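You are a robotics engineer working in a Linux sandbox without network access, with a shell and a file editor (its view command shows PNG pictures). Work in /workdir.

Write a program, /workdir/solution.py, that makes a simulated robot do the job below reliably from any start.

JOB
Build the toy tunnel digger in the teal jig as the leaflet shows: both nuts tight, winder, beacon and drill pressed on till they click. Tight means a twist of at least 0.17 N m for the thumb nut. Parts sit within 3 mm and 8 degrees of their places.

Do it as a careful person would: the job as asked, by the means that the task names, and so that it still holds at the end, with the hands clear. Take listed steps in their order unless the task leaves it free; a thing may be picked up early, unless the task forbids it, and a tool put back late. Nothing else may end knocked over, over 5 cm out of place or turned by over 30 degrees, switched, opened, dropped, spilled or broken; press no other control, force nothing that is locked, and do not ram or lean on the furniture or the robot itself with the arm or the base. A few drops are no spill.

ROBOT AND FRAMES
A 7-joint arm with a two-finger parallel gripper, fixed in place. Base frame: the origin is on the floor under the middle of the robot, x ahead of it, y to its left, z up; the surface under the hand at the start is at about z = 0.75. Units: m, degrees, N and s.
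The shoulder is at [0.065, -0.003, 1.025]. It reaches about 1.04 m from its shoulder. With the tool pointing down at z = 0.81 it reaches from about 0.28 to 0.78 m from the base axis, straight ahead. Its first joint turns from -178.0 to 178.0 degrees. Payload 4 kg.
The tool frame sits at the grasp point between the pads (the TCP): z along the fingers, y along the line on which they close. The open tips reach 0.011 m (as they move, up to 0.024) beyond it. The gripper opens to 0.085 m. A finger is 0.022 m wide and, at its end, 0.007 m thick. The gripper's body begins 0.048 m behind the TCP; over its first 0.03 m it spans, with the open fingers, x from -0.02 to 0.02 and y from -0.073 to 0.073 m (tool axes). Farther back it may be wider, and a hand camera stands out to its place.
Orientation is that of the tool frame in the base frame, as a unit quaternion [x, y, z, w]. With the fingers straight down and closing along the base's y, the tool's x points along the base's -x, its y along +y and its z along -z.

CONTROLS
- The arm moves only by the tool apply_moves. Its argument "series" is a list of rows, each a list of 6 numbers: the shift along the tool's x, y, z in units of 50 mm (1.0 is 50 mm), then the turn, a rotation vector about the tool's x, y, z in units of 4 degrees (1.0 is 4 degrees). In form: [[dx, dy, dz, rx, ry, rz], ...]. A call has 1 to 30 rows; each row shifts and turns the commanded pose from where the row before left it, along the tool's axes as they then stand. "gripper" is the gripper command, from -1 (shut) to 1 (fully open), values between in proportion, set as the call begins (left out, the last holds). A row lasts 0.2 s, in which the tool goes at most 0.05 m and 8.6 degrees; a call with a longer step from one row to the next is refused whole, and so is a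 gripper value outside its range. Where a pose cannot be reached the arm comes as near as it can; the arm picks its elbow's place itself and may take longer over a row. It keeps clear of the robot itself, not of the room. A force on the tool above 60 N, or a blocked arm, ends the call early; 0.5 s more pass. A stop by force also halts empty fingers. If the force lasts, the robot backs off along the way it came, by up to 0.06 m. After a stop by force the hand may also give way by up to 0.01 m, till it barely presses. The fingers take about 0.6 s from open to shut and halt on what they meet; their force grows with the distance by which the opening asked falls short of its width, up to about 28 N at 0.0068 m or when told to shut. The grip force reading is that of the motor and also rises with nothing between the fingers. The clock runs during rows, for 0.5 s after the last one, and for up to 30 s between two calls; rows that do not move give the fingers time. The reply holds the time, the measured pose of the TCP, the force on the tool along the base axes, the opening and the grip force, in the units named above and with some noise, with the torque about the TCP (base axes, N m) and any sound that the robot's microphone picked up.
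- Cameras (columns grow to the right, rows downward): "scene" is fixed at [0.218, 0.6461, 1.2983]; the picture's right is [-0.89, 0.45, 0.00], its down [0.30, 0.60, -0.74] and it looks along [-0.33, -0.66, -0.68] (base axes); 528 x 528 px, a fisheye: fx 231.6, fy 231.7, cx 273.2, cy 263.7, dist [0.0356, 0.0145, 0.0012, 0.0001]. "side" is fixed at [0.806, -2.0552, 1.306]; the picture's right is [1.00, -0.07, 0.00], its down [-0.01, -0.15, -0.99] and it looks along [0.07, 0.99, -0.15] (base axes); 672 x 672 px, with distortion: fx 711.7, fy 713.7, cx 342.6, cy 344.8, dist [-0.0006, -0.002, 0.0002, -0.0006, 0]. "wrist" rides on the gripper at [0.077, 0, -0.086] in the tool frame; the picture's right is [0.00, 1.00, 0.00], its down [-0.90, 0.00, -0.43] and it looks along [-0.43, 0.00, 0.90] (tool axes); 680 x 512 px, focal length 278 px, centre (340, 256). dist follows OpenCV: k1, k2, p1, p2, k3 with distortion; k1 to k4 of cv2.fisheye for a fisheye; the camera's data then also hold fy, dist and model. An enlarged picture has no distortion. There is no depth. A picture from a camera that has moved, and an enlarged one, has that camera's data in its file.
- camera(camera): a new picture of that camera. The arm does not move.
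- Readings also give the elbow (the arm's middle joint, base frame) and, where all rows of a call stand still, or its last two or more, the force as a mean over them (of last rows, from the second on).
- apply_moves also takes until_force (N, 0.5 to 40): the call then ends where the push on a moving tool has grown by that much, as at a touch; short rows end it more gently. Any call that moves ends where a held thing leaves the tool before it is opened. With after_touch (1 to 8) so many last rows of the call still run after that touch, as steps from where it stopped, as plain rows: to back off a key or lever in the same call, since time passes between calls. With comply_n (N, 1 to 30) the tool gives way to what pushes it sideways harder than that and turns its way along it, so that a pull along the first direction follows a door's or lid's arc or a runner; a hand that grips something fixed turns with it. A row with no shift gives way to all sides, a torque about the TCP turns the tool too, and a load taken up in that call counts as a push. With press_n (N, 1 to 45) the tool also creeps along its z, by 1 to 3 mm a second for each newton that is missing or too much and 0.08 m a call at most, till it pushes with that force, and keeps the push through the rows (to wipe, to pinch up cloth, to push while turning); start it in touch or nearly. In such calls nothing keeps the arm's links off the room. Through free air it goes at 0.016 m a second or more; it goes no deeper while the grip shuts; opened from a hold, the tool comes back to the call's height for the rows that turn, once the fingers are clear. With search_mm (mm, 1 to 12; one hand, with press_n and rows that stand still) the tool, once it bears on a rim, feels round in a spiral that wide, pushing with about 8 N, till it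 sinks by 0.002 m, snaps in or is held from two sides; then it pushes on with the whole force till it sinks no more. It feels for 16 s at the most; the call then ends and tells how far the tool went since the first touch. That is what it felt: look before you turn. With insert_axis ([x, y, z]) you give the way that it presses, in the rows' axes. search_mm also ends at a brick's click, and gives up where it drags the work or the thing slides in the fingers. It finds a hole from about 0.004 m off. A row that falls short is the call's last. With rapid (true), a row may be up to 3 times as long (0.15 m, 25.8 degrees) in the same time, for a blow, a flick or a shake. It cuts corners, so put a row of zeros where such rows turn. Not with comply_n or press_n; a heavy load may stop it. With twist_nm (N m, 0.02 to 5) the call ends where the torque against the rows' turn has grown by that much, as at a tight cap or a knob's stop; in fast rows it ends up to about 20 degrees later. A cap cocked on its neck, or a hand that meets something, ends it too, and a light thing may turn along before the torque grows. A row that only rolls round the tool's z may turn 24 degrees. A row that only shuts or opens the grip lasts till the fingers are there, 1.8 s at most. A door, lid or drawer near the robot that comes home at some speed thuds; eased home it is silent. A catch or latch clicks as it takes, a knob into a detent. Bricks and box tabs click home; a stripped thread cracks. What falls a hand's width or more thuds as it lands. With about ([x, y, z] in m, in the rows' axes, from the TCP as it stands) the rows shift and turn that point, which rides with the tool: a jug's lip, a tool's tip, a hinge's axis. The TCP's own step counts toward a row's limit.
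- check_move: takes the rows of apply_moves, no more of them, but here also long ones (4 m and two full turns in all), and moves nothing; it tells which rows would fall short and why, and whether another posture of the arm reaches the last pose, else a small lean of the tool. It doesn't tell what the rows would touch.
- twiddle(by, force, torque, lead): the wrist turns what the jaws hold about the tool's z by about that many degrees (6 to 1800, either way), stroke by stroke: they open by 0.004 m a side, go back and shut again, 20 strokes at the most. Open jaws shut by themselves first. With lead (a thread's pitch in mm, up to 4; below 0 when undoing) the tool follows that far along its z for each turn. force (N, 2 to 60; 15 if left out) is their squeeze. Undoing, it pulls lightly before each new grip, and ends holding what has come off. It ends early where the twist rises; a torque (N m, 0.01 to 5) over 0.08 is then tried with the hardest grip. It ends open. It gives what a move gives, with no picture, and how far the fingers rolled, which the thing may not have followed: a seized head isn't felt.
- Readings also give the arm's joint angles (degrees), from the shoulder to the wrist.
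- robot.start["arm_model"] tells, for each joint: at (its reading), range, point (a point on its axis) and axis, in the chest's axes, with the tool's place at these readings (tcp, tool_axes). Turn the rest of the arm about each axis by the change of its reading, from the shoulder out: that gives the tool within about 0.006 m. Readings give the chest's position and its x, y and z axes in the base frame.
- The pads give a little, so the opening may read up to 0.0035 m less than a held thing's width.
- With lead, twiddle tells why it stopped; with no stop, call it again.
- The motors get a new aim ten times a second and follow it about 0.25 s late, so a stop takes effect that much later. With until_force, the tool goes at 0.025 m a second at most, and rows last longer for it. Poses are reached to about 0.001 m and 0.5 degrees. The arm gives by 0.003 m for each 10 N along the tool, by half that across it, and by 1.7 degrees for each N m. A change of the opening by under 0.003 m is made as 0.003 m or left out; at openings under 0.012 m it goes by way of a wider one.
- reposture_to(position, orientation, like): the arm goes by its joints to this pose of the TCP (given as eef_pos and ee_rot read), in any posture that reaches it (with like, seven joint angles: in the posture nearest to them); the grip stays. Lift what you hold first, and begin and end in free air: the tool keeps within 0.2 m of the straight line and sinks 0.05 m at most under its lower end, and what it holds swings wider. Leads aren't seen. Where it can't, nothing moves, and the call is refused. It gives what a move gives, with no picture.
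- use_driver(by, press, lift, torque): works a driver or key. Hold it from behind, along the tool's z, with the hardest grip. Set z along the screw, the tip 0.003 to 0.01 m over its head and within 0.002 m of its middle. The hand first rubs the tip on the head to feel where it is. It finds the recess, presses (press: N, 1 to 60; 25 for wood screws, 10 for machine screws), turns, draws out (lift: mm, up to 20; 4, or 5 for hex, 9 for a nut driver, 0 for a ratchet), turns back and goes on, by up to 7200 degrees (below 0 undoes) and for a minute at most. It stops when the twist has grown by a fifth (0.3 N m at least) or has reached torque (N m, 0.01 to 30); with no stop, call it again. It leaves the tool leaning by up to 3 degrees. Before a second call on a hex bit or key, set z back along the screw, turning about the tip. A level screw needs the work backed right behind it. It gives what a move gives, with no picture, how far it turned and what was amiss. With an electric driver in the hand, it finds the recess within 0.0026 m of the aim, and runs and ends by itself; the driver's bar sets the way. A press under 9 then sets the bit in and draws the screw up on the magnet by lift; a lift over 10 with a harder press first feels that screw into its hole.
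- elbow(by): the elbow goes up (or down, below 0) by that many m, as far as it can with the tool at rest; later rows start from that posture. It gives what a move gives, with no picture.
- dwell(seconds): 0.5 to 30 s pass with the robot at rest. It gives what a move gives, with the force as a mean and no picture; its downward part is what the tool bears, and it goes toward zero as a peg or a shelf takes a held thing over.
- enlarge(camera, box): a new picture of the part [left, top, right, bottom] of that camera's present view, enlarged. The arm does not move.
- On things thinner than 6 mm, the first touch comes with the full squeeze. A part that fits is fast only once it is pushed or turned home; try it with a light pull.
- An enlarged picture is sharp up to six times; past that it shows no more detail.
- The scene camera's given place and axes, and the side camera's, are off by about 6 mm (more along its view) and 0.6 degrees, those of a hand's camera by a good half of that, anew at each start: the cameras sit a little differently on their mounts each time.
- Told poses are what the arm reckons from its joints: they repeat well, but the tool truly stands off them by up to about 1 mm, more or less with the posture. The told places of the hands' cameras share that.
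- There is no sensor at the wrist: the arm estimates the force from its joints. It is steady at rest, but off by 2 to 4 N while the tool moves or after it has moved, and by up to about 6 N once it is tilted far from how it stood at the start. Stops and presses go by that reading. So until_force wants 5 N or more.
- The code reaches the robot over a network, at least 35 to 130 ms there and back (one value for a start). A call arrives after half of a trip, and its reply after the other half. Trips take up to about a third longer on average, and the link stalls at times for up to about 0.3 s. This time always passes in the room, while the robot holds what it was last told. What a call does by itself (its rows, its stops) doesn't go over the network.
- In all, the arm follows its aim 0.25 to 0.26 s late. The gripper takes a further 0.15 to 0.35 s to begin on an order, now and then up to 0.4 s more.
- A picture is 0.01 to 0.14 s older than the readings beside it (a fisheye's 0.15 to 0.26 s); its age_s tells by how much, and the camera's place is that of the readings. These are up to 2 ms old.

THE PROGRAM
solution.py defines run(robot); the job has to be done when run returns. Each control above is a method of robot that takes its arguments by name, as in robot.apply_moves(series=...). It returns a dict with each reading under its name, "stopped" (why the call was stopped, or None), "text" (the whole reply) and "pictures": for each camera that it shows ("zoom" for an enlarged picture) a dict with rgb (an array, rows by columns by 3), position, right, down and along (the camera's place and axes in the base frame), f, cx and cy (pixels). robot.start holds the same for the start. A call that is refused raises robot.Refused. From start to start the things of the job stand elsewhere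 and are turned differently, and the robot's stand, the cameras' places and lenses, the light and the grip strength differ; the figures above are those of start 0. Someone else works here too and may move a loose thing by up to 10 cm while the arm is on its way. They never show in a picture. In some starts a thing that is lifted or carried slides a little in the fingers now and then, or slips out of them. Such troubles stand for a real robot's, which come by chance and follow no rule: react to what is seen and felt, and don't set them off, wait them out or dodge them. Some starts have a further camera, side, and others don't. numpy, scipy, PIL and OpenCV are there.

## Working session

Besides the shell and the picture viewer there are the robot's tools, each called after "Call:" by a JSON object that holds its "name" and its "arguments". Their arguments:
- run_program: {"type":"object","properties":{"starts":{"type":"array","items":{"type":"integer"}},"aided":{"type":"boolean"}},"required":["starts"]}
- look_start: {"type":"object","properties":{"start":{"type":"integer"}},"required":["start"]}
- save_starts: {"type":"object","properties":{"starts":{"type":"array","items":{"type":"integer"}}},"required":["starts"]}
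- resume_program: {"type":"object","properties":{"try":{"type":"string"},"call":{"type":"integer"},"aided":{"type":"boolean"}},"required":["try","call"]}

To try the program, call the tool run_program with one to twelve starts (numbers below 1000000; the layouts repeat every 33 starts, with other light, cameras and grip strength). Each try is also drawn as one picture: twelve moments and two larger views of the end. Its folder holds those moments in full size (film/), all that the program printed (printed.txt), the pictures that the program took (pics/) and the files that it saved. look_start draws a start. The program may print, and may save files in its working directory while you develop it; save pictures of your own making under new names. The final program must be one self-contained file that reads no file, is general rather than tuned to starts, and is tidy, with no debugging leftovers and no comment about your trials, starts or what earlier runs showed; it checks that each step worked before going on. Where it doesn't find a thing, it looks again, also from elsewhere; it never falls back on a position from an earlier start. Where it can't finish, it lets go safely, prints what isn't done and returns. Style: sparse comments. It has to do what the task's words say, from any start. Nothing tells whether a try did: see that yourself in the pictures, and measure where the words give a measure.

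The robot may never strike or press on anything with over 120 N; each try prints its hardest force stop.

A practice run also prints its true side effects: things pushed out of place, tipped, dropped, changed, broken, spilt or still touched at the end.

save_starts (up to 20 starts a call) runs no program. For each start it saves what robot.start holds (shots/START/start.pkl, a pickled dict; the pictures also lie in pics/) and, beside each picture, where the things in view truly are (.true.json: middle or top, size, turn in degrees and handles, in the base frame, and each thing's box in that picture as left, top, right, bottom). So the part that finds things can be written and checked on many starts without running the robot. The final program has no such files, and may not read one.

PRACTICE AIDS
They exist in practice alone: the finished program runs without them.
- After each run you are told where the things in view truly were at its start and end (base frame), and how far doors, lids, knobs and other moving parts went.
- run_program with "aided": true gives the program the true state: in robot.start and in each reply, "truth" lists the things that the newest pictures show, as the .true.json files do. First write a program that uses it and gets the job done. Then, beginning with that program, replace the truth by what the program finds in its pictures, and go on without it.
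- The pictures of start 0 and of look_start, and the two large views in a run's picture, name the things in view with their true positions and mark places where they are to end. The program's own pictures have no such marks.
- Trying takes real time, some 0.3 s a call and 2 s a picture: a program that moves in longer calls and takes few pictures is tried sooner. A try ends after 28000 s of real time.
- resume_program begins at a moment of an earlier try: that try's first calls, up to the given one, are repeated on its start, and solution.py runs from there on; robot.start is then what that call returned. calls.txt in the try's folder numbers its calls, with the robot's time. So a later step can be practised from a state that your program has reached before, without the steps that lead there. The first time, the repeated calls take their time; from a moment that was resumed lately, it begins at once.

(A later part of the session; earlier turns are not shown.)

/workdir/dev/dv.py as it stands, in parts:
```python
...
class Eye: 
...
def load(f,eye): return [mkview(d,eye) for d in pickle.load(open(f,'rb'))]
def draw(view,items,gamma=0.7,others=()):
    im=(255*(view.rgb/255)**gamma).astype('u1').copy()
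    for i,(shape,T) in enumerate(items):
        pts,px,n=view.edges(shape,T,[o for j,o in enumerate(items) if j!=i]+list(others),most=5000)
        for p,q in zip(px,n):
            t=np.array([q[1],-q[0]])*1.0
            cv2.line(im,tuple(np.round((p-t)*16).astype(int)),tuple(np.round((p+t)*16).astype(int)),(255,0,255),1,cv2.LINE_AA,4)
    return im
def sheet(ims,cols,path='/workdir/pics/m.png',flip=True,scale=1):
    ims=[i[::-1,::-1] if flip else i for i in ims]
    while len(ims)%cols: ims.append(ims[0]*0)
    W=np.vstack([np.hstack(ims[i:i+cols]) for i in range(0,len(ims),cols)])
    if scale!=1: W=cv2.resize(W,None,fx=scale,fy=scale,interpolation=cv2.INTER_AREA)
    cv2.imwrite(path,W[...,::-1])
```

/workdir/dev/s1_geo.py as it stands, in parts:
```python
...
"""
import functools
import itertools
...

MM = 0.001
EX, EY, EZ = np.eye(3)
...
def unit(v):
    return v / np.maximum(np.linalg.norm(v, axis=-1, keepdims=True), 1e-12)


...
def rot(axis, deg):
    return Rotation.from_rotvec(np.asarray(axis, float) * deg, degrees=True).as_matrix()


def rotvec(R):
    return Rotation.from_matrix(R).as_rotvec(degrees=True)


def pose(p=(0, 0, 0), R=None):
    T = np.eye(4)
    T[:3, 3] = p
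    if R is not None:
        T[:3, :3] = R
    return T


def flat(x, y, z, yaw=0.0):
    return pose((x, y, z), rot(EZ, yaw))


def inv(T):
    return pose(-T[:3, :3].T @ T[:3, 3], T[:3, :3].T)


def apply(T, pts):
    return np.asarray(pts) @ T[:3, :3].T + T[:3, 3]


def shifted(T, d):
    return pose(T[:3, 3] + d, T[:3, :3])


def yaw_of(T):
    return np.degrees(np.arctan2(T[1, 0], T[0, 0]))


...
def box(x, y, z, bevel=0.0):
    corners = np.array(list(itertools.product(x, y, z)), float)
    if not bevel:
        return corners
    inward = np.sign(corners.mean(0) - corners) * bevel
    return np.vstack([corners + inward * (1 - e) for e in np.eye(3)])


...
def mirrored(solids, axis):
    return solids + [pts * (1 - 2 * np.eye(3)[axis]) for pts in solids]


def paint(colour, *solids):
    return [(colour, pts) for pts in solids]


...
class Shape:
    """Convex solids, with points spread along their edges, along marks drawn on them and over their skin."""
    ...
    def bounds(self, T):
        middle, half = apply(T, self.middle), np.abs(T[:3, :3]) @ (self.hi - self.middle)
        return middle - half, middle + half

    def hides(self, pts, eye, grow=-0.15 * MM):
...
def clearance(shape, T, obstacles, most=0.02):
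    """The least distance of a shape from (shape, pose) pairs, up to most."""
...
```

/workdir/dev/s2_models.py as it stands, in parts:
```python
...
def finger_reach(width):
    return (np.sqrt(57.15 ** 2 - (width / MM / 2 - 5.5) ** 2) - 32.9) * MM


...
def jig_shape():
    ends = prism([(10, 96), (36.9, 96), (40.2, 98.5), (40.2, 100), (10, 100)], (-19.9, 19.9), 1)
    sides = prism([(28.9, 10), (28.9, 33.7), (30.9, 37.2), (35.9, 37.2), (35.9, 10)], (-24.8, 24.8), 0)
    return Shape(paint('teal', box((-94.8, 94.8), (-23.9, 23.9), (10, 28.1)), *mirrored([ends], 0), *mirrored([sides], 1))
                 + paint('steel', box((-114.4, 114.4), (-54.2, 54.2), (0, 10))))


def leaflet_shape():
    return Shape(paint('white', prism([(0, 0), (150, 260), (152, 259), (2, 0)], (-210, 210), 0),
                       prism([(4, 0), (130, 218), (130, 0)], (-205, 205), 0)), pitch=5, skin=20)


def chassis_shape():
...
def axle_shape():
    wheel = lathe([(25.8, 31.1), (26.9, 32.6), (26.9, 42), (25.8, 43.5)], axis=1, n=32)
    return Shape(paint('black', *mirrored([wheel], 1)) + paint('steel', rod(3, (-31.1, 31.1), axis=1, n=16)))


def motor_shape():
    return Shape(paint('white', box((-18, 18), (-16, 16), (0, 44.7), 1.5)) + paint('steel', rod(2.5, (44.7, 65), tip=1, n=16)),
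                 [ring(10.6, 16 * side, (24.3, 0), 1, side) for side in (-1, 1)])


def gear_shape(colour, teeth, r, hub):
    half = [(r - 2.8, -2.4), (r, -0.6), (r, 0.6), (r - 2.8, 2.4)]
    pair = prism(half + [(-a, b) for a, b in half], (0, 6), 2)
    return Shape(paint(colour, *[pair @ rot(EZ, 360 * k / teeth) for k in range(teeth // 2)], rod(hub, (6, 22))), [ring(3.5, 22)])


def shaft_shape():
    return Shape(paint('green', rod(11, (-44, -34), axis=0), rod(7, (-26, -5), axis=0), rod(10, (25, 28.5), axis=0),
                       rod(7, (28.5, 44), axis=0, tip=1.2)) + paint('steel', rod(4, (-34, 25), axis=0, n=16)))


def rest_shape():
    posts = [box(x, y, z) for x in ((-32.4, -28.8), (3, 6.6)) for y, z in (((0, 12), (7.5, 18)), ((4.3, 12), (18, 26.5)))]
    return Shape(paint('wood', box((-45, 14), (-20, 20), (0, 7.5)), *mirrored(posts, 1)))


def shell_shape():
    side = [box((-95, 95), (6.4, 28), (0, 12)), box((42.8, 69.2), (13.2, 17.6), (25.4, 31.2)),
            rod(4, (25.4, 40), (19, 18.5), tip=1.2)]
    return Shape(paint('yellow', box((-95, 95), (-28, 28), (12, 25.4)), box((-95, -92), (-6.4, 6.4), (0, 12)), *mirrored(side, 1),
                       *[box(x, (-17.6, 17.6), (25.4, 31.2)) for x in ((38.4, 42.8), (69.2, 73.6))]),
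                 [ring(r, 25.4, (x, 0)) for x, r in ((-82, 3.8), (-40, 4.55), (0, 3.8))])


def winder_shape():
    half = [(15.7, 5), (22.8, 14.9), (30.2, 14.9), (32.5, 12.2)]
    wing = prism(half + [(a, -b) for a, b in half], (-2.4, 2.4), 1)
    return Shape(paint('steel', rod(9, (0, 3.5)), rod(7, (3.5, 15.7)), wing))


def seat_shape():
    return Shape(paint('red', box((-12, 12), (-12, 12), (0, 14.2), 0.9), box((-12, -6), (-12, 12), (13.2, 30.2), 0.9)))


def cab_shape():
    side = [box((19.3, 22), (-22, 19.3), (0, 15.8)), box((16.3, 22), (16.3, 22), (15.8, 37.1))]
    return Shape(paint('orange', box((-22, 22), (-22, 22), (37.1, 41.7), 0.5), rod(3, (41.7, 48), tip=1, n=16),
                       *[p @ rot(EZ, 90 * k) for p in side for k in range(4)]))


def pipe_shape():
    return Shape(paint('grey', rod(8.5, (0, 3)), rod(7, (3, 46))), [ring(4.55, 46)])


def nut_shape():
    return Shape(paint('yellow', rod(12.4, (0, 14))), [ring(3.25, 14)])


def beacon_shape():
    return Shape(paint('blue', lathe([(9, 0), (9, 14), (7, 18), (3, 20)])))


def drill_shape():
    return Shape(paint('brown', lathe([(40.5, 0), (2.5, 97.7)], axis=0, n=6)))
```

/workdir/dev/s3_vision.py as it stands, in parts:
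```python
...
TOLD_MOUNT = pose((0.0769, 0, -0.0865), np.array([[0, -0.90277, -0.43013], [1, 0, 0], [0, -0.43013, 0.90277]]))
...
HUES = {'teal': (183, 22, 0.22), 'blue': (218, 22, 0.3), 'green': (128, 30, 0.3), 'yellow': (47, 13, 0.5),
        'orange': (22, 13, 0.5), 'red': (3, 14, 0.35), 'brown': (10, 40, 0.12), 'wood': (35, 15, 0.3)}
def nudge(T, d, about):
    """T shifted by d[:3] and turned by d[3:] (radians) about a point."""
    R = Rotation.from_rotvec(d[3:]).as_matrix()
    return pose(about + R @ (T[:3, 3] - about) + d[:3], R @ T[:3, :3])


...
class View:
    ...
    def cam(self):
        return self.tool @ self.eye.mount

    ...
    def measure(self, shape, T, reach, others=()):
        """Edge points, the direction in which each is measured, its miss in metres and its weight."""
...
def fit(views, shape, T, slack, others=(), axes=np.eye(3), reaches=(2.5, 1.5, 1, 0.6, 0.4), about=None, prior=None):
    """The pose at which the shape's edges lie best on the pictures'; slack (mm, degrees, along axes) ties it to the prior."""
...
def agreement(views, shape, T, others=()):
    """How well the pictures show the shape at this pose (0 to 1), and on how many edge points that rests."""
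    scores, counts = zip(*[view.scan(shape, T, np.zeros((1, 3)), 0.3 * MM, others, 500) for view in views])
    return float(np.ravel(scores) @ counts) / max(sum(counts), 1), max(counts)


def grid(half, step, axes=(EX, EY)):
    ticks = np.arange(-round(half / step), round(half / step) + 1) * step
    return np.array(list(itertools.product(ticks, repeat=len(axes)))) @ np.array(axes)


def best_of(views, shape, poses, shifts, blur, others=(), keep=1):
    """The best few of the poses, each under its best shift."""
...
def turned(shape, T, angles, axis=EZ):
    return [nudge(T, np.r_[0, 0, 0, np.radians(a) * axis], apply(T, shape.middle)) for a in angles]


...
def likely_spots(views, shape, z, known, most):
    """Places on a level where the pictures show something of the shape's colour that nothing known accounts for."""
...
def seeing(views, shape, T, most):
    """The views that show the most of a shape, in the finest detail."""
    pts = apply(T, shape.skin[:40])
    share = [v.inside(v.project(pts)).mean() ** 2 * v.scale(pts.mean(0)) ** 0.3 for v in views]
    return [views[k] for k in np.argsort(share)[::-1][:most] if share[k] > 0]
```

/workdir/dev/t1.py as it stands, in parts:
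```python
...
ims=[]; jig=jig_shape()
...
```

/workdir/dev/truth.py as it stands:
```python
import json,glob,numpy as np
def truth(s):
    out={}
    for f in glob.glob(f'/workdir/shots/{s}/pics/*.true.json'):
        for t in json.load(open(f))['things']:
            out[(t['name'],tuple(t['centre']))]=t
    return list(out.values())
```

Call:
{"name": "run_program", "arguments": {"starts": [8,13,22,29,31,20]}}

```text
start 8: the program ran to its end; ended at 33 s after 34 calls; force stops 0; side effects: none; picture: runs/009_start8/film.png
truly, at the start (base frame, m): black chassis middle [0.239, 0.674, 0.784], turned -43.0 degrees; wheel axle middle [0.124, 0.643, 0.777], turned -39.0 degrees; wheel axle middle [0.194, 0.584, 0.777], turned -45.0 degrees; white motor middle [0.161, 0.48, 0.782], turned 88.0 degrees; red gear middle [0.051, 0.568, 0.761], turned -156.0 degrees; blue gear middle [0.259, 0.504, 0.761], turned -25.0 degrees; green shaft middle [0.267, 0.404, 0.772], turned 48.0 degrees; yellow shell middle [0.758, 0.341, 0.77], turned -102.0 degrees; exhaust pipe middle [0.345, 0.393, 0.773], turned -47.0 degrees; exhaust pipe middle [0.387, 0.342, 0.773], turned -2.0 degrees; red seat middle [0.546, 0.409, 0.765], turned -55.0 degrees; orange cab middle [0.502, 0.164, 0.774], turned 145.0 degrees; thumb nut middle [0.383, 0.261, 0.757], turned 51.0 degrees; thumb nut middle [0.305, 0.335, 0.757], turned -24.0 degrees; blue beacon middle [0.427, 0.323, 0.76], turned -64.0 degrees; silver winder middle [0.644, 0.157, 0.766], turned -169.0 degrees
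truly, at the end (base frame, m): black chassis middle [0.239, 0.674, 0.784], turned -43.0 degrees; wheel axle middle [0.124, 0.643, 0.777], turned -39.0 degrees; wheel axle middle [0.194, 0.584, 0.777], turned -45.0 degrees; white motor middle [0.161, 0.48, 0.782], turned 88.0 degrees; red gear middle [0.051, 0.568, 0.761], turned -156.0 degrees; blue gear middle [0.259, 0.504, 0.761], turned -25.0 degrees; green shaft middle [0.267, 0.404, 0.772], turned 48.0 degrees; yellow shell middle [0.758, 0.341, 0.77], turned -102.0 degrees; exhaust pipe middle [0.345, 0.393, 0.773], turned -47.0 degrees; exhaust pipe middle [0.387, 0.342, 0.773], turned -2.0 degrees; red seat middle [0.546, 0.409, 0.765], turned -55.0 degrees; orange cab middle [0.502, 0.164, 0.774], turned 145.0 degrees; thumb nut middle [0.383, 0.261, 0.757], turned 51.0 degrees; thumb nut middle [0.305, 0.335, 0.757], turned -24.0 degrees; blue beacon middle [0.427, 0.323, 0.76], turned -64.0 degrees; silver winder middle [0.644, 0.157, 0.766], turned -169.0 degrees
jig 0.5956995762082196 [0.39671124 0.4868685  0.75549179] -44.79242044468934 (0.5424413700128081, 481) [254.12817 255.      224.40222]

start 13: the program ran to its end; ended at 34 s after 34 calls; force stops 0; side effects: none; picture: runs/009_start13/film.png
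truly, at the start (base frame, m): black chassis middle [0.224, 0.637, 0.784], turned 140.0 degrees; wheel axle middle [0.064, 0.619, 0.777], turned -33.0 degrees; wheel axle middle [0.136, 0.545, 0.777], turned -42.0 degrees; white motor middle [0.042, 0.514, 0.782], turned 94.0 degrees; red gear middle [0.284, 0.41, 0.761], turned -112.0 degrees; blue gear middle [0.194, 0.775, 0.761], turned -83.0 degrees; green shaft middle [0.2, 0.413, 0.772], turned 39.0 degrees; yellow shell middle [0.583, 0.286, 0.77], turned -45.0 degrees; exhaust pipe middle [0.358, 0.308, 0.773], turned -156.0 degrees; exhaust pipe middle [0.586, 0.18, 0.773], turned 151.0 degrees; red seat middle [0.489, 0.365, 0.765], turned -144.0 degrees; orange cab middle [0.369, 0.233, 0.774], turned -43.0 degrees; thumb nut middle [0.3, 0.334, 0.757], turned 116.0 degrees; thumb nut middle [0.232, 0.297, 0.757], turned 54.0 degrees; blue beacon middle [0.696, 0.322, 0.76], turned 13.0 degrees; silver winder middle [0.609, 0.041, 0.766], turned -24.0 degrees
truly, at the end (base frame, m): black chassis middle [0.224, 0.637, 0.784], turned 140.0 degrees; wheel axle middle [0.064, 0.619, 0.777], turned -33.0 degrees; wheel axle middle [0.136, 0.545, 0.777], turned -42.0 degrees; white motor middle [0.042, 0.514, 0.782], turned 94.0 degrees; red gear middle [0.284, 0.41, 0.761], turned -112.0 degrees; blue gear middle [0.194, 0.775, 0.761], turned -83.0 degrees; green shaft middle [0.2, 0.413, 0.772], turned 39.0 degrees; yellow shell middle [0.583, 0.286, 0.77], turned -45.0 degrees; exhaust pipe middle [0.358, 0.308, 0.773], turned -156.0 degrees; exhaust pipe middle [0.586, 0.18, 0.773], turned 151.0 degrees; red seat middle [0.489, 0.365, 0.765], turned -144.0 degrees; orange cab middle [0.369, 0.233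, 0.774], turned -43.0 degrees; thumb nut middle [0.3, 0.334, 0.757], turned 116.0 degrees; thumb nut middle [0.232, 0.297, 0.757], turned 54.0 degrees; blue beacon middle [0.696, 0.322, 0.76], turned 13.0 degrees; silver winder middle [0.609, 0.041, 0.766], turned -24.0 degrees
jig 0.5811752906455612 [0.36732842 0.45060299 0.74766357] -45.00978676088891 (0.5830377461487564, 488) [241.11368 255.      233.81316]

start 22: the program ran to its end; ended at 33 s after 32 calls; force stops 0; side effects: none; picture: runs/009_start22/film.png
truly, at the start (base frame, m): black chassis middle [0.266, 0.852, 0.784], turned -157.0 degrees; wheel axle middle [0.147, 0.723, 0.777], turned -50.0 degrees; wheel axle middle [0.22, 0.631, 0.777], turned -61.0 degrees; white motor middle [0.061, 0.678, 0.782], turned -59.0 degrees; red gear middle [0.099, 0.587, 0.761], turned -154.0 degrees; blue gear middle [0.093, 0.772, 0.761], turned 84.0 degrees; green shaft middle [0.226, 0.481, 0.772], turned 50.0 degrees; yellow shell middle [0.746, 0.385, 0.77], turned 123.0 degrees; exhaust pipe middle [0.416, 0.385, 0.773], turned 111.0 degrees; exhaust pipe middle [0.657, 0.255, 0.773], turned -10.0 degrees; red seat middle [0.64, 0.196, 0.765], turned -98.0 degrees; orange cab middle [0.485, 0.227, 0.774], turned -148.0 degrees; thumb nut middle [0.37, 0.48, 0.757], turned 27.0 degrees; thumb nut middle [0.373, 0.333, 0.757], turned -82.0 degrees; blue beacon middle [0.69, 0.326, 0.76], turned -109.0 degrees; silver winder middle [0.563, 0.454, 0.766], turned 15.0 degrees
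truly, at the end (base frame, m): black chassis middle [0.266, 0.852, 0.784], turned -157.0 degrees; wheel axle middle [0.147, 0.723, 0.777], turned -50.0 degrees; wheel axle middle [0.22, 0.631, 0.777], turned -61.0 degrees; white motor middle [0.061, 0.678, 0.782], turned -59.0 degrees; red gear middle [0.099, 0.587, 0.761], turned -154.0 degrees; blue gear middle [0.093, 0.772, 0.761], turned 84.0 degrees; green shaft middle [0.226, 0.481, 0.772], turned 50.0 degrees; yellow shell middle [0.746, 0.385, 0.77], turned 123.0 degrees; exhaust pipe middle [0.416, 0.385, 0.773], turned 111.0 degrees; exhaust pipe middle [0.657, 0.255, 0.773], turned -10.0 degrees; red seat middle [0.64, 0.196, 0.765], turned -98.0 degrees; orange cab middle [0.485, 0.227, 0.774], turned -148.0 degrees; thumb nut middle [0.37, 0.48, 0.757], turned 27.0 degrees; thumb nut middle [0.373, 0.333, 0.757], turned -82.0 degrees; blue beacon middle [0.69, 0.326, 0.76], turned -109.0 degrees; silver winder middle [0.563, 0.454, 0.766], turned 15.0 degrees
jig 0.7019116351626251 [0.3998675  0.55475212 0.74719019] -45.1621117062242 (0.7163202703332289, 488) [246.85562 254.99998 226.40169]

start 29: the program ran to its end; ended at 32 s after 34 calls; force stops 0; side effects: none; picture: runs/009_start29/film.png
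truly, at the start (base frame, m): black chassis middle [0.887, -0.281, 0.784], turned 135.0 degrees; wheel axle middle [0.763, -0.136, 0.777], turned -133.0 degrees; wheel axle middle [0.718, -0.204, 0.777], turned -136.0 degrees; white motor middle [0.615, -0.276, 0.782], turned 91.0 degrees; red gear middle [0.596, -0.178, 0.761], turned -109.0 degrees; blue gear middle [0.704, -0.34, 0.761], turned 149.0 degrees; green shaft middle [0.548, -0.254, 0.772], turned -45.0 degrees; yellow shell middle [0.378, -0.765, 0.77], turned 106.0 degrees; exhaust pipe middle [0.523, -0.369, 0.773], turned 65.0 degrees; exhaust pipe middle [0.265, -0.636, 0.773], turned -75.0 degrees; red seat middle [0.425, -0.449, 0.765], turned 166.0 degrees; orange cab middle [0.218, -0.601, 0.774], turned 109.0 degrees; thumb nut middle [0.452, -0.4, 0.757], turned 123.0 degrees; thumb nut middle [0.47, -0.326, 0.757], turned 122.0 degrees; blue beacon middle [0.377, -0.435, 0.76], turned 18.0 degrees; silver winder middle [0.484, -0.559, 0.766], turned 73.0 degrees
truly, at the end (base frame, m): black chassis middle [0.887, -0.281, 0.784], turned 135.0 degrees; wheel axle middle [0.763, -0.136, 0.777], turned -133.0 degrees; wheel axle middle [0.718, -0.204, 0.777], turned -136.0 degrees; white motor middle [0.615, -0.276, 0.782], turned 91.0 degrees; red gear middle [0.596, -0.178, 0.761], turned -109.0 degrees; blue gear middle [0.704, -0.34, 0.761], turned 149.0 degrees; green shaft middle [0.548, -0.254, 0.772], turned -45.0 degrees; yellow shell middle [0.378, -0.765, 0.77], turned 106.0 degrees; exhaust pipe middle [0.523, -0.369, 0.773], turned 65.0 degrees; exhaust pipe middle [0.265, -0.636, 0.773], turned -75.0 degrees; red seat middle [0.425, -0.449, 0.765], turned 166.0 degrees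; orange cab middle [0.218, -0.601, 0.774], turned 109.0 degrees; thumb nut middle [0.452, -0.4, 0.757], turned 123.0 degrees; thumb nut middle [0.47, -0.326, 0.757], turned 122.0 degrees; blue beacon middle [0.377, -0.435, 0.76], turned 18.0 degrees; silver winder middle [0.484, -0.559, 0.766], turned 73.0 degrees
jig 0.7081182836252757 [ 0.58886418 -0.43572742  0.75590171] -134.7821789066852 (0.6875534999358593, 463) [244.76135 255.      226.09943]

start 31: the program ran to its end; ended at 33 s after 34 calls; force stops 0; side effects: none; picture: runs/009_start31/film.png
truly, at the start (base frame, m): black chassis middle [0.376, 0.54, 0.784], turned -40.0 degrees; wheel axle middle [0.248, 0.5, 0.777], turned -43.0 degrees; wheel axle middle [0.303, 0.372, 0.777], turned -25.0 degrees; white motor middle [0.415, 0.673, 0.782], turned 43.0 degrees; red gear middle [0.174, 0.438, 0.761], turned 104.0 degrees; blue gear middle [0.421, 0.17, 0.761], turned -5.0 degrees; green shaft middle [0.402, 0.276, 0.772], turned 55.0 degrees; yellow shell middle [0.88, 0.243, 0.77], turned 59.0 degrees; exhaust pipe middle [0.779, 0.081, 0.773], turned 29.0 degrees; exhaust pipe middle [0.55, 0.112, 0.773], turned -46.0 degrees; red seat middle [0.723, -0.009, 0.765], turned -169.0 degrees; orange cab middle [0.925, 0.119, 0.774], turned -135.0 degrees; thumb nut middle [0.681, 0.224, 0.757], turned 150.0 degrees; thumb nut middle [0.466, 0.213, 0.757], turned -2.0 degrees; blue beacon middle [0.77, -0.089, 0.76], turned -26.0 degrees; silver winder middle [0.622, 0.05, 0.766], turned -8.0 degrees
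truly, at the end (base frame, m): black chassis middle [0.376, 0.54, 0.784], turned -40.0 degrees; wheel axle middle [0.248, 0.5, 0.777], turned -43.0 degrees; wheel axle middle [0.303, 0.372, 0.777], turned -25.0 degrees; white motor middle [0.415, 0.673, 0.782], turned 43.0 degrees; red gear middle [0.174, 0.438, 0.761], turned 104.0 degrees; blue gear middle [0.421, 0.17, 0.761], turned -5.0 degrees; green shaft middle [0.402, 0.276, 0.772], turned 55.0 degrees; yellow shell middle [0.88, 0.243, 0.77], turned 59.0 degrees; exhaust pipe middle [0.779, 0.081, 0.773], turned 29.0 degrees; exhaust pipe middle [0.55, 0.112, 0.773], turned -46.0 degrees; red seat middle [0.723, -0.009, 0.765], turned -169.0 degrees; orange cab middle [0.925, 0.119, 0.774], turned -135.0 degrees; thumb nut middle [0.681, 0.224, 0.757], turned 150.0 degrees; thumb nut middle [0.466, 0.213, 0.757], turned -2.0 degrees; blue beacon middle [0.77, -0.089, 0.76], turned -26.0 degrees; silver winder middle [0.622, 0.05, 0.766], turned -8.0 degrees
jig 0.6380183776477338 [0.5443789  0.34135995 0.74529045] -44.814715938454434 (0.6187587324247817, 480) [244.17549 254.99998 225.25165]

start 20: the program ran to its end; ended at 33 s after 34 calls; force stops 0; side effects: none; picture: runs/009_start20/film.png
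truly, at the start (base frame, m): black chassis middle [0.695, 0.415, 0.784], turned -13.0 degrees; wheel axle middle [0.489, 0.408, 0.777], turned -94.0 degrees; wheel axle middle [0.478, 0.3, 0.777], turned -105.0 degrees; white motor middle [0.401, 0.424, 0.782], turned -83.0 degrees; red gear middle [0.456, 0.477, 0.761], turned -177.0 degrees; blue gear middle [0.483, 0.205, 0.761], turned 164.0 degrees; green shaft middle [0.411, 0.145, 0.772], turned 16.0 degrees; yellow shell middle [0.609, -0.143, 0.77], turned -94.0 degrees; exhaust pipe middle [0.39, -0.147, 0.773], turned 51.0 degrees; exhaust pipe middle [0.766, -0.222, 0.773], turned 57.0 degrees; red seat middle [0.436, -0.01, 0.765], turned -48.0 degrees; orange cab middle [0.512, -0.275, 0.774], turned -114.0 degrees; thumb nut middle [0.438, 0.05, 0.757], turned -135.0 degrees; thumb nut middle [0.386, 0.055, 0.757], turned 151.0 degrees; blue beacon middle [0.618, -0.293, 0.76], turned -18.0 degrees; silver winder middle [0.487, -0.34, 0.766], turned 112.0 degrees
truly, at the end (base frame, m): black chassis middle [0.695, 0.415, 0.784], turned -13.0 degrees; wheel axle middle [0.489, 0.408, 0.777], turned -94.0 degrees; wheel axle middle [0.478, 0.3, 0.777], turned -105.0 degrees; white motor middle [0.401, 0.424, 0.782], turned -83.0 degrees; red gear middle [0.456, 0.477, 0.761], turned -177.0 degrees; blue gear middle [0.483, 0.205, 0.761], turned 164.0 degrees; green shaft middle [0.411, 0.145, 0.772], turned 16.0 degrees; yellow shell middle [0.609, -0.143, 0.77], turned -94.0 degrees; exhaust pipe middle [0.39, -0.147, 0.773], turned 51.0 degrees; exhaust pipe middle [0.766, -0.222, 0.773], turned 57.0 degrees; red seat middle [0.436, -0.01, 0.765], turned -48.0 degrees; orange cab middle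 [0.512, -0.275, 0.774], turned -114.0 degrees; thumb nut middle [0.438, 0.05, 0.757], turned -135.0 degrees; thumb nut middle [0.386, 0.055, 0.757], turned 151.0 degrees; blue beacon middle [0.618, -0.293, 0.76], turned -18.0 degrees; silver winder middle [0.487, -0.34, 0.766], turned 112.0 degrees
jig 0.6196242088612408 [0.57270692 0.10694389 0.75076153] -89.77486828450897 (0.5947881843159585, 471) [245.83244 255.      237.56976]
```

```bash
cd /workdir/dev && cat >> s3_vision.py <<'EOF'


def calibrate(eye, stands, shape, T):
    """Fits the camera's mount and a fixed shape's pose to groups of views, each taken in one posture of the arm."""
    spread = np.r_[[20 * MM] * 2, 1.5 * MM, 1e-6, 1e-6, 0.1, [6 * MM] * 3, [0.01] * 3, ([0.4 * MM] * 3 + [0.001] * 3) * len(stands)]
    total = np.zeros(len(spread))
    total[2] = T[2, 3] - BENCH
    for reach in (8, 6, 4, 3, 2, 1.5, 1, 0.7, 0.5, 0.4):
        H, b = np.diag(spread ** -2.0), -total / spread ** 2
        for k, views in enumerate(stands):
            own = slice(12 + 6 * k, 18 + 6 * k)
            for view in views:
                lens, R = view.cam[:3, 3], view.tool[:3, :3]
                pts, way, miss, weight = view.measure(shape, nudge(T, total[own], lens), reach * MM)
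                J = np.zeros((len(pts), len(spread)))
                J[:, own] = np.c_[way, np.cross(pts - lens, way)]
                J[:, :12] = np.c_[way, np.cross(pts - T[:3, 3], way), -way @ R, -np.cross(pts - lens, way) @ R]
                H += J.T @ (J * weight[:, None])
                b += J.T @ (weight * miss)
        step = np.linalg.solve(H, b)
        total += step
        T, eye.mount = nudge(T, step[:6], T[:3, 3]), nudge(eye.mount, step[6:12], eye.mount[:3, 3])
    return T
EOF
sed -i 's/^MM = 0.001$/MM = 0.001\nBENCH = 0.75/' s1_geo.py
cat > t2.py <<'EOF'
from dv import *
jig=jig_shape(); ims=[]
pad=Shape(paint('black',box((-11,11),(42.65,49),(-27.6,9.9))))
for s in (8,13,22,29,31,20):
    st=pickle.load(open(f'../runs/009_start{s}/state.pkl','rb')); eye=Eye(white=st['white']); V=load(f'../runs/009_start{s}/calib.pkl',eye); S=load(f'../runs/009_start{s}/survey.pkl',eye)
    t=time.time(); J=calibrate(eye,[V[0:2],V[2:4],V[4:6],V[6:8],S[1:3]],jig,st['J'])
    print(s,J[:3,3],round(yaw_of(J),2),'mount',((eye.mount[:3,3]-TOLD_MOUNT[:3,3])*1000).round(1),rotvec(eye.mount[:3,:3]@TOLD_MOUNT[:3,:3].T).round(2),np.round(agreement(V[:8],jig,J),2),round(time.time()-t,1))
    print('   views',[((fit(V[i:i+2],jig,J,(3,3,3,0,0,1))[:3,3]-J[:3,3])*1000).round(1).tolist() for i in (0,2,4,6)])
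    v=V[8]; w=v.width; v.width=0.0; v.showing=lambda shape,T,local,others:np.flatnonzero(~shape.hides(local,apply(inv(T),v.cam[:3,3])))
    pads=Shape(paint('black',*mirrored([box((-11,11),(w*500,w*500+6.3),(-27.6,9.9))],1)))
    T=fit([v],pads,v.tool,(3,3,3,0,0,0),axes=v.tool[:3,:3],reaches=(2,1.5,1,.6,.4,.3)); print('   pads',((inv(v.tool)@T)[:3,3]*1000).round(2),w)
    ims.append(draw(v,[(pads,T)],.5)[100:400])
    pickle.dump(dict(J=J,mount=eye.mount,white=eye.white),open(f'../runs/009_start{s}/cal.pkl','wb'))
sheet(ims[:4],2,flip=False)
EOF
python t2.py
```

```text
8 [0.3987 0.4847 0.751 ] -44.82 mount [-3.2  2.6  4.6] [-0.07  0.18  0.06] [  0.58 489.  ] 1.8
   views [[-1.2, -0.5, -0.2], [0.6, -1.3, -0.1], [0.2, -0.1, 0.1], [0.1, -0.2, 0.0]]
   pads [ 0.7   0.1  -0.09] 0.0853
13 [0.3636 0.4486 0.7496] -45.35 mount [-2.6 -2.1 -0.8] [-0.03 -0.09  0.38] [  0.75 490.  ] 1.4
   views [[0.1, 0.0, -0.1], [0.2, 0.1, 0.2], [0.1, 0.0, 0.2], [0.1, -0.0, 0.2]]
   pads [ 0.45 -0.43  0.3 ] 0.0851
22 [0.3985 0.5553 0.7507] -44.86 mount [-0.5 -2.6 -0.8] [-0.17  0.14 -0.27] [  0.63 489.  ] 1.4
   views [[-0.6, 0.1, 0.0], [-0.6, -0.4, -0.0], [-0.4, -0.0, 0.1], [-0.4, -0.0, -0.0]]
   pads [-0.15  0.09 -0.44] 0.0853
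29 [ 0.5911 -0.435   0.7505] -134.67 mount [-1.9 -0.8  2.2] [-0.12 -0.05 -0.22] [  0.68 490.  ] 1.3
   views [[-0.1, 0.5, -0.2], [-0.5, 0.3, 0.2], [0.0, 0.3, 0.2], [-0.0, 0.3, 0.2]]
   pads [0.43 0.43 0.7 ] 0.0853
31 [0.5401 0.3425 0.7504] -45.05 mount [-1.7 -0.9 -3.2] [0.12 0.19 0.19] [  0.67 489.  ] 1.4
   views [[-0.8, 0.1, -0.1], [-0.5, -0.3, 0.2], [-0.3, -0.1, 0.1], [-0.3, -0.1, 0.1]]
   pads [ 0.01 -0.03 -0.07] 0.0851
20 [0.576  0.109  0.7506] -89.85 mount [ 2.6 -1.7  0.1] [-0.09 -0.2   0.03] [  0.64 490.  ] 1.3
   views [[-0.4, 0.5, -0.3], [-0.6, 0.0, 0.1], [-0.2, 0.1, 0.0], [-0.3, 0.1, -0.0]]
   pads [0.47 0.14 0.27] 0.0851
```

View /workdir/pics/m.png

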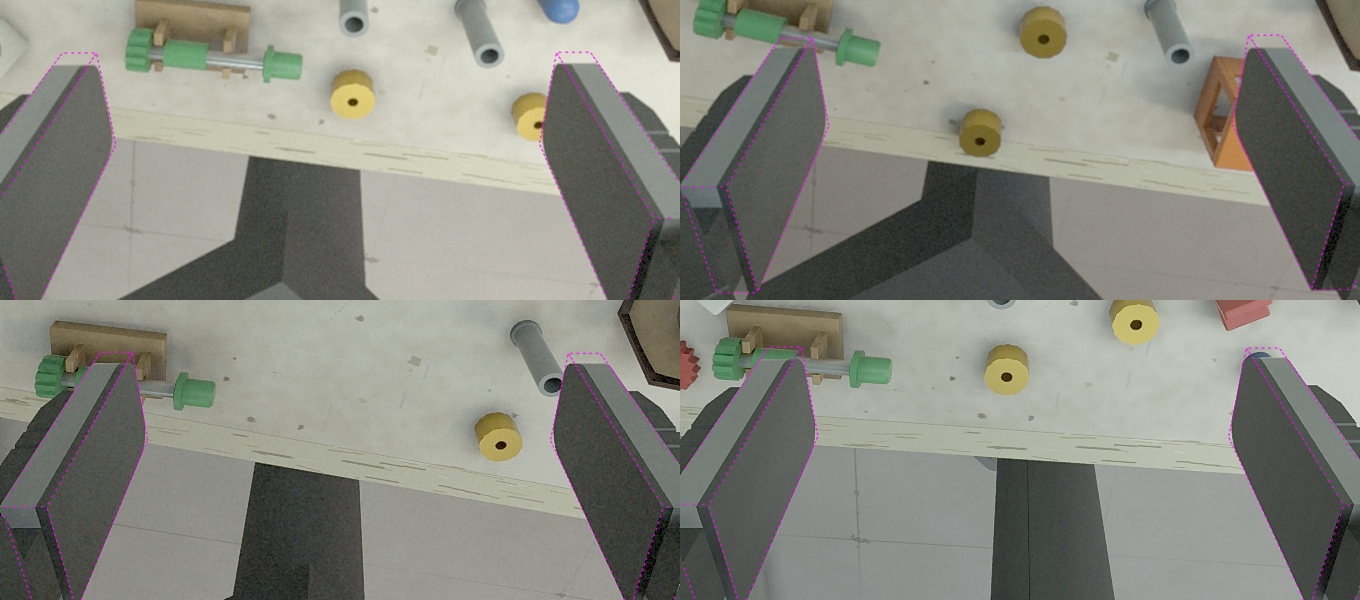

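```bash
cd /workdir/dev && cat > s5_kinds.py <<'EOF'


# ---------------------------------------------------------------- kinds of part and ways to hold them

Grip = collections.namedtuple('Grip', 'tool width cost final')
PITCHES = (0, 12, -12, 24, -24, 36, -36, 48, -48)


def pinches(point, across, width, depths, pitches=PITCHES, cost=0.0, final=True, down=-EZ):
    """Tool poses on a part (mm) that shut along across, with the finger tips the given depths past a point."""
    grips = []
    for (k, depth), pitch, side in itertools.product(enumerate(depths), pitches, (1, -1)):
        y, z = side * unit(np.array(across, float)), rot(unit(np.array(across, float)), pitch) @ down
        past = (depth - 8 * abs(np.sin(np.radians(pitch)))) * MM
        tool = pose(np.array(point) * MM + z * (past - finger_reach(width * MM)), np.c_[np.cross(y, z), y, z])
        grips.append(Grip(tool, width * MM, cost + 0.4 * k + abs(pitch) / 40, final))
    return grips


def turns(step, axis=EZ, about=(0, 0, 0)):
    return [nudge(np.eye(4), np.r_[0, 0, 0, np.radians(a) * axis], np.array(about) * MM) for a in range(0, 360, step)]


def pinches_round(point, width, depths, **options):
    return [g._replace(tool=S @ g.tool) for S in turns(30, about=point)[:6] for g in pinches(point, EY, width, depths, **options)]


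class Kind:
    """alike: the moves that leave a part as good as it was; period: the turn about z after which it looks the same."""

    def __init__(self, shape, grips, alike=(np.eye(4),), period=360, stand=np.eye(4), count=1):
        self.shape, self.grips, self.alike, self.period, self.stand, self.count = shape, grips, alike, period, stand, count


def make_kinds():
    spun, half = turns(15), turns(180)
    along_body = [(x, abs(x) / 40) for x in (0, -15, 15, -40, 40, -70, 70)]
    flat_side = rot(EX, 30) @ EY
    drill_grips = pinches((14, 0, 0), flat_side, 52.6, (0,), (0, 9, 18, 27, -9), down=np.cross(flat_side, EX))
    return {
        'shell': Kind(shell_shape(),
                      [g for x, cost in along_body for g in pinches((x, 0, 17), EY, 56, (9,), cost=cost)]
                      + [g for y in (-18.5, 18.5) for g in pinches_round((19, y, 33), 8, (5.5,), cost=3)]),
        'chassis': Kind(chassis_shape(),
                        [g for x, cost in along_body for g in pinches((x, 0, 22), EY, 56, (8,), cost=cost)]
                        + pinches_round((0, 0, 52), 6, (12,), cost=2.5)),
        'drill': Kind(drill_shape(), drill_grips, turns(60, EX), stand=pose((0, 0, 33.23 * MM), rot(EY, 18.62))),
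        'axle': Kind(axle_shape(),
                     pinches((0, 37.3, 22), EY, 12.4, (4,), (0,)) + pinches((0, 37.3, 0), EX, 53.8, (7,), cost=1.5, final=False)
                     + pinches((0, 0, 0), EX, 6, (7,), cost=1, final=False),
                     [A @ B for A in half for B in turns(10, EY)], 180, pose((0, 0, 26.9 * MM)), 2),
        'cab': Kind(cab_shape(), pinches((0, 0, 14), EY, 44, (8,)), turns(90), 90),
        'shaft': Kind(shaft_shape(),
                      pinches((40.5, 0, 0), EY, 14, (6,), PITCHES[:5]) + pinches((-46, 0, 0), EY, 22, (5,), PITCHES[:5], cost=0.6),
                      turns(10, EX), stand=pose((0, 0, 22 * MM))),
        'red gear': Kind(gear_shape('red', 18, 19.1, 7), pinches((0, 0, 15), EY, 14, (6.5,)), spun, 20),
        'blue gear': Kind(gear_shape('blue', 14, 15.7, 6.2), pinches((0, 0, 15), EY, 12.4, (6.5,)), spun, 360 / 14),
        'seat': Kind(seat_shape(), pinches((0, 0, 12), EY, 24, (4.5,)) + pinches((0, 0, 12), EX, 24, (4.5,), cost=0.3)),
        'nut': Kind(nut_shape(), pinches((0, 0, 10), EY, 24.8, (4,), (0,))
                    + pinches((0, 0, 9), EY, 24.8, (6,), PITCHES[1:], final=False), spun, 0, count=2),
        'beacon': Kind(beacon_shape(), pinches((0, 0, 9), EY, 18, (6,)), spun, 0),
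        'pipe': Kind(pipe_shape(), pinches((0, 0, 36), EY, 14, (11,)), spun, 0, count=2),
        'motor': Kind(motor_shape(), pinches((0, 0, 38), EY, 32, (6,)) + pinches((0, 0, 38), EX, 36, (6,), cost=0.2), half, 180),
        'winder': Kind(winder_shape(), pinches((0, 0, 26), EY, 4.8, (8,)) + pinches((0, 0, 26), EX, 29.8, (7,), cost=1),
                       half, 180),
    }


class Thing:
    def __init__(self, name, shape, T, kind=None):
        self.name, self.shape, self.pose, self.kind = name, shape, T, kind


def bodies(things):
    return [(t.shape, t.pose) for t in things]


def nearby(pairs, point, distance):
    return [(shape, T) for shape, T in pairs if np.linalg.norm(np.clip(point, *shape.bounds(T)) - point) < distance]


def pinpoint(views, shape, T, period, spread, others):
    """Searches a level round a pose, through all turns about the upright, and returns the best score and pose."""
    step = max(1.5 * MM, shape.radius / 16)
    turn = np.degrees(1.5 * step / shape.radius)
    first = views[:2 if shape.radius > 0.05 else 1]
    results = []
    for _, T in best_of(first, shape, turned(shape, T, np.arange(0, period or 1, turn)), grid(spread, step), 0.7 * step, others, 4):
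        finer = turned(shape, T, np.arange(-2, 3) * turn / 3 if period else [0])
        _, T = best_of(first, shape, finer, grid(step, step / 3), 0.3 * step, others)[0]
        T = fit(views, shape, T, (5, 5, 0.6, 0, 0, 10 if period else 0), others, reaches=(step / MM / 2 + 0.7, 1.2, 0.8))
        score, count = agreement(views, shape, T, others)
        results.append((score * count / (count + 10), T))
    return max(results, key=lambda r: r[0])


def discover(views, kind, stand, known, bench):
    """Scored poses, best first, at which a part of this kind seems to stand apart from all that is known."""
    shape, found = kind.shape, []
    middle = apply(stand, shape.middle)
    for spot in likely_spots(views, shape, bench + middle[2], known, 14 if shape.solids[0].colour not in HUES else 6):
        T = shifted(stand, spot - middle)
        others = nearby(known, spot, 0.15)
        score, T = pinpoint(seeing(views, shape, T, 4), shape, T, kind.period, max(0.012, 0.55 * shape.radius), others)
        if clearance(shape, T, others) > -2.5 * MM:
            found.append((score, T))
    return sorted(found, key=lambda f: -f[0])
EOF
sed -i 's/^import functools$/import collections\nimport functools/' s1_geo.py
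cat > t3.py <<'EOF'
from dv import *
from truth import truth
K=make_kinds(); jig=jig_shape(); leaf=leaflet_shape(); rest=rest_shape()
NAME={'shell':'yellow shell','chassis':'black chassis','axle':'wheel axle','cab':'orange cab','shaft':'green shaft','red gear':'red gear','blue gear':'blue gear','seat':'red seat','nut':'thumb nut','beacon':'blue beacon','pipe':'exhaust pipe','motor':'white motor','winder':'silver winder'}
ims=[]
for s in map(int,sys.argv[1:]):
    c=pickle.load(open(f'../runs/009_start{s}/cal.pkl','rb')); eye=Eye(c['mount'],c['white']); J=c['J']; S=load(f'../runs/009_start{s}/survey.pkl',eye); t=time.time()
    wide=S[::4]; tiles=[v for i,v in enumerate(S) if i%4]
    sc,L=best_of(wide,leaf,[J@flat(0.03,0.11,0,a) for a in range(-6,7,2)],apply(J,grid(0.12,0.005)*[1,.4,0])-J[:3,3],0.004,[(jig,J)])[0]
    L=fit(S,leaf,L,(20,20,1,0,0,4),[(jig,J)],reaches=(6,4,3,2,1.5))
    print(s,'leaflet',round(sc,2),(inv(J)@L)[:3,3],round(yaw_of(inv(J)@L),1),np.round(agreement(S,leaf,L),2),round(time.time()-t,1))
    known=[(jig,J),(leaf,L)]; tr=truth(s)
    for name,k in K.items():
        t=time.time(); out=''
        F=discover(tiles,k,k.stand,known,J[2,3]); n=0; nxt=0
        for sc,T in F:
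            if clearance(k.shape,T,known)<-2.5e-3: continue
            if n==k.count: nxt=sc; break
            n+=1; known.append((k.shape,T)); m=apply(T,k.shape.middle)
            e=min([np.linalg.norm((m-x['centre'])[:2]) for x in tr if x['name']==NAME.get(name)] or [0]); out+=f' {sc:.2f} ({e*1000:.1f})'
            if name=='shaft': known.append((rest,T@flat(0,0,-.022)))
        print(f'{name}:{out} next {nxt:.2f} {time.time()-t:.0f}s',end=' | ')
    print()
    ims+=[draw(wide[i],known) [:340] for i in (2,0,1)]
sheet(ims[:6],3)
EOF
(python t3.py 8 13 22 > /tmp/a.txt 2>&1; cp ../pics/m.png ../pics/m2.png) & python t3.py 29 31 20 > /tmp/b.txt 2>&1; wait; cat /tmp/a.txt /tmp/b.txt
```

```text
8 leaflet 0.65 [0.0085 0.0885 0.0007] -2.3 [  0.52 266.  ] 1.4
shell: 0.52 (1.3) next 0.08 6s | chassis: 0.53 (0.9) next 0.27 20s | drill: 0.76 (0.0) next 0.52 8s | axle: 0.68 (1.1) 0.68 (1.0) next 0.67 10s | cab: 0.44 (0.9) next 0.08 2s | shaft: 0.40 (0.3) next 0.40 2s | red gear: 0.20 (0.6) next 0.01 1s | blue gear: 0.22 (0.9) next 0.03 1s | seat: 0.41 (0.2) next 0.00 1s | nut: 0.50 (0.9) 0.49 (0.7) next 0.10 0s | beacon: 0.61 (0.7) next 0.00 0s | pipe: 0.40 (327.2) 0.35 (314.2) next 0.33 1s | motor: 0.74 (0.8) next 0.39 7s | winder: 0.30 (754.5) next 0.27 6s | 
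13 leaflet 0.63 [0.0212 0.092  0.0023] -2.1 [  0.5 271. ] 1.3
shell: 0.62 (1.0) next 0.18 7s | chassis: 0.47 (1.2) next 0.21 20s | drill: 0.50 (0.0) next 0.41 6s | axle: 0.68 (1.6) 0.68 (1.6) next 0.63 10s | cab: 0.33 (2.7) next 0.13 2s | shaft: 0.35 (1.8) next 0.35 2s | red gear: 0.22 (1.6) next 0.03 2s | blue gear: 0.21 (0.7) next 0.04 1s | seat: 0.39 (1.5) next 0.13 2s | nut: 0.50 (2.7) 0.36 (1.9) next 0.07 0s | beacon: 0.61 (0.3) next 0.00 0s | pipe: 0.57 (1.2) 0.32 (421.9) next 0.26 1s | motor: 0.58 (2.4) next 0.33 7s | winder: 0.49 (2.1) next 0.37 6s | 
22 leaflet 0.66 [0.0187 0.0934 0.0014] 0.0 [  0.53 242.  ] 1.2
shell: 0.66 (0.3) next 0.14 11s | chassis: 0.23 (684.0) next 0.17 19s | drill: 0.80 (0.0) next 0.62 8s | axle: 0.75 (0.9) 0.74 (0.9) next 0.72 14s | cab: 0.60 (1.1) next 0.15 2s | shaft: 0.45 (0.3) next 0.45 3s | red gear: 0.20 (0.7) next 0.05 1s | blue gear: 0.28 (0.8) next 0.03 1s | seat: 0.62 (0.7) next 0.00 1s | nut: 0.61 (0.6) 0.46 (0.8) next 0.16 1s | beacon: 0.70 (0.3) next 0.00 0s | pipe: 0.68 (0.4) 0.68 (0.4) next 0.24 1s | motor: 0.68 (1.1) next 0.48 8s | winder: 0.32 (584.3) next 0.29 7s | 
29 leaflet 0.68 [-0.006   0.0838  0.0032] -4.3 [  0.42 252.  ] 1.6
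shell: 0.60 (0.4) next 0.07 7s | chassis: 0.53 (1.7) next 0.14 19s | drill: 0.60 (0.0) next 0.51 9s | axle: 0.74 (0.3) 0.73 (0.2) next 0.69 10s | cab: 0.48 (1.6) next 0.04 2s | shaft: 0.37 (0.9) next 0.00 3s | red gear: 0.25 (1.5) next 0.05 1s | blue gear: 0.14 (2.3) next 0.02 1s | seat: 0.38 (1.4) next 0.00 1s | nut: 0.39 (1.3) 0.37 (1.1) next 0.01 0s | beacon: 0.49 (1.6) next 0.07 0s | pipe: 0.73 (0.9) 0.71 (1.0) next 0.36 1s | motor: 0.40 (223.2) next 0.38 7s | winder: 0.35 (1.3) next 0.35 7s | 
31 leaflet 0.63 [ 0.0059  0.0902 -0.0004] -1.7 [  0.43 278.  ] 1.3
shell: 0.77 (0.4) next 0.03 9s | chassis: 0.56 (0.5) next 0.25 17s | drill: 0.77 (0.0) next 0.30 6s | axle: 0.63 (1.0) 0.62 (1.2) next 0.60 10s | cab: 0.53 (1.3) next 0.13 2s | shaft: 0.42 (0.8) next 0.42 2s | red gear: 0.29 (0.6) next 0.08 1s | blue gear: 0.30 (1.3) next 0.04 1s | seat: 0.56 (1.6) next 0.00 1s | nut: 0.50 (1.5) 0.50 (1.5) next 0.04 1s | beacon: 0.65 (1.3) next 0.00 0s | pipe: 0.55 (1.1) 0.27 (95.7) next 0.26 1s | motor: 0.72 (0.4) next 0.33 5s | winder: 0.33 (265.8) next 0.32 6s | 
20 leaflet 0.65 [ 0.0304  0.0958 -0.0004] -2.1 [  0.49 278.  ] 1.3
shell: 0.61 (1.3) next 0.10 6s | chassis: 0.19 (609.7) next 0.14 22s | drill: 0.72 (0.0) next 0.51 9s | axle: 0.67 (0.5) 0.60 (1.2) next 0.35 14s | cab: 0.44 (1.2) next 0.05 2s | shaft: 0.38 (0.9) next 0.37 2s | red gear: 0.23 (0.8) next 0.05 1s | blue gear: 0.21 (1.1) next 0.02 1s | seat: 0.63 (1.4) next 0.00 1s | nut: 0.54 (1.6) 0.40 (1.6) next 0.03 0s | beacon: 0.66 (1.4) next 0.05 0s | pipe: 0.33 (655.6) 0.24 (661.9) next 0.22 1s | motor: 0.42 (3.1) next 0.31 8s | winder: 0.54 (1.4) next 0.46 7s | 
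```

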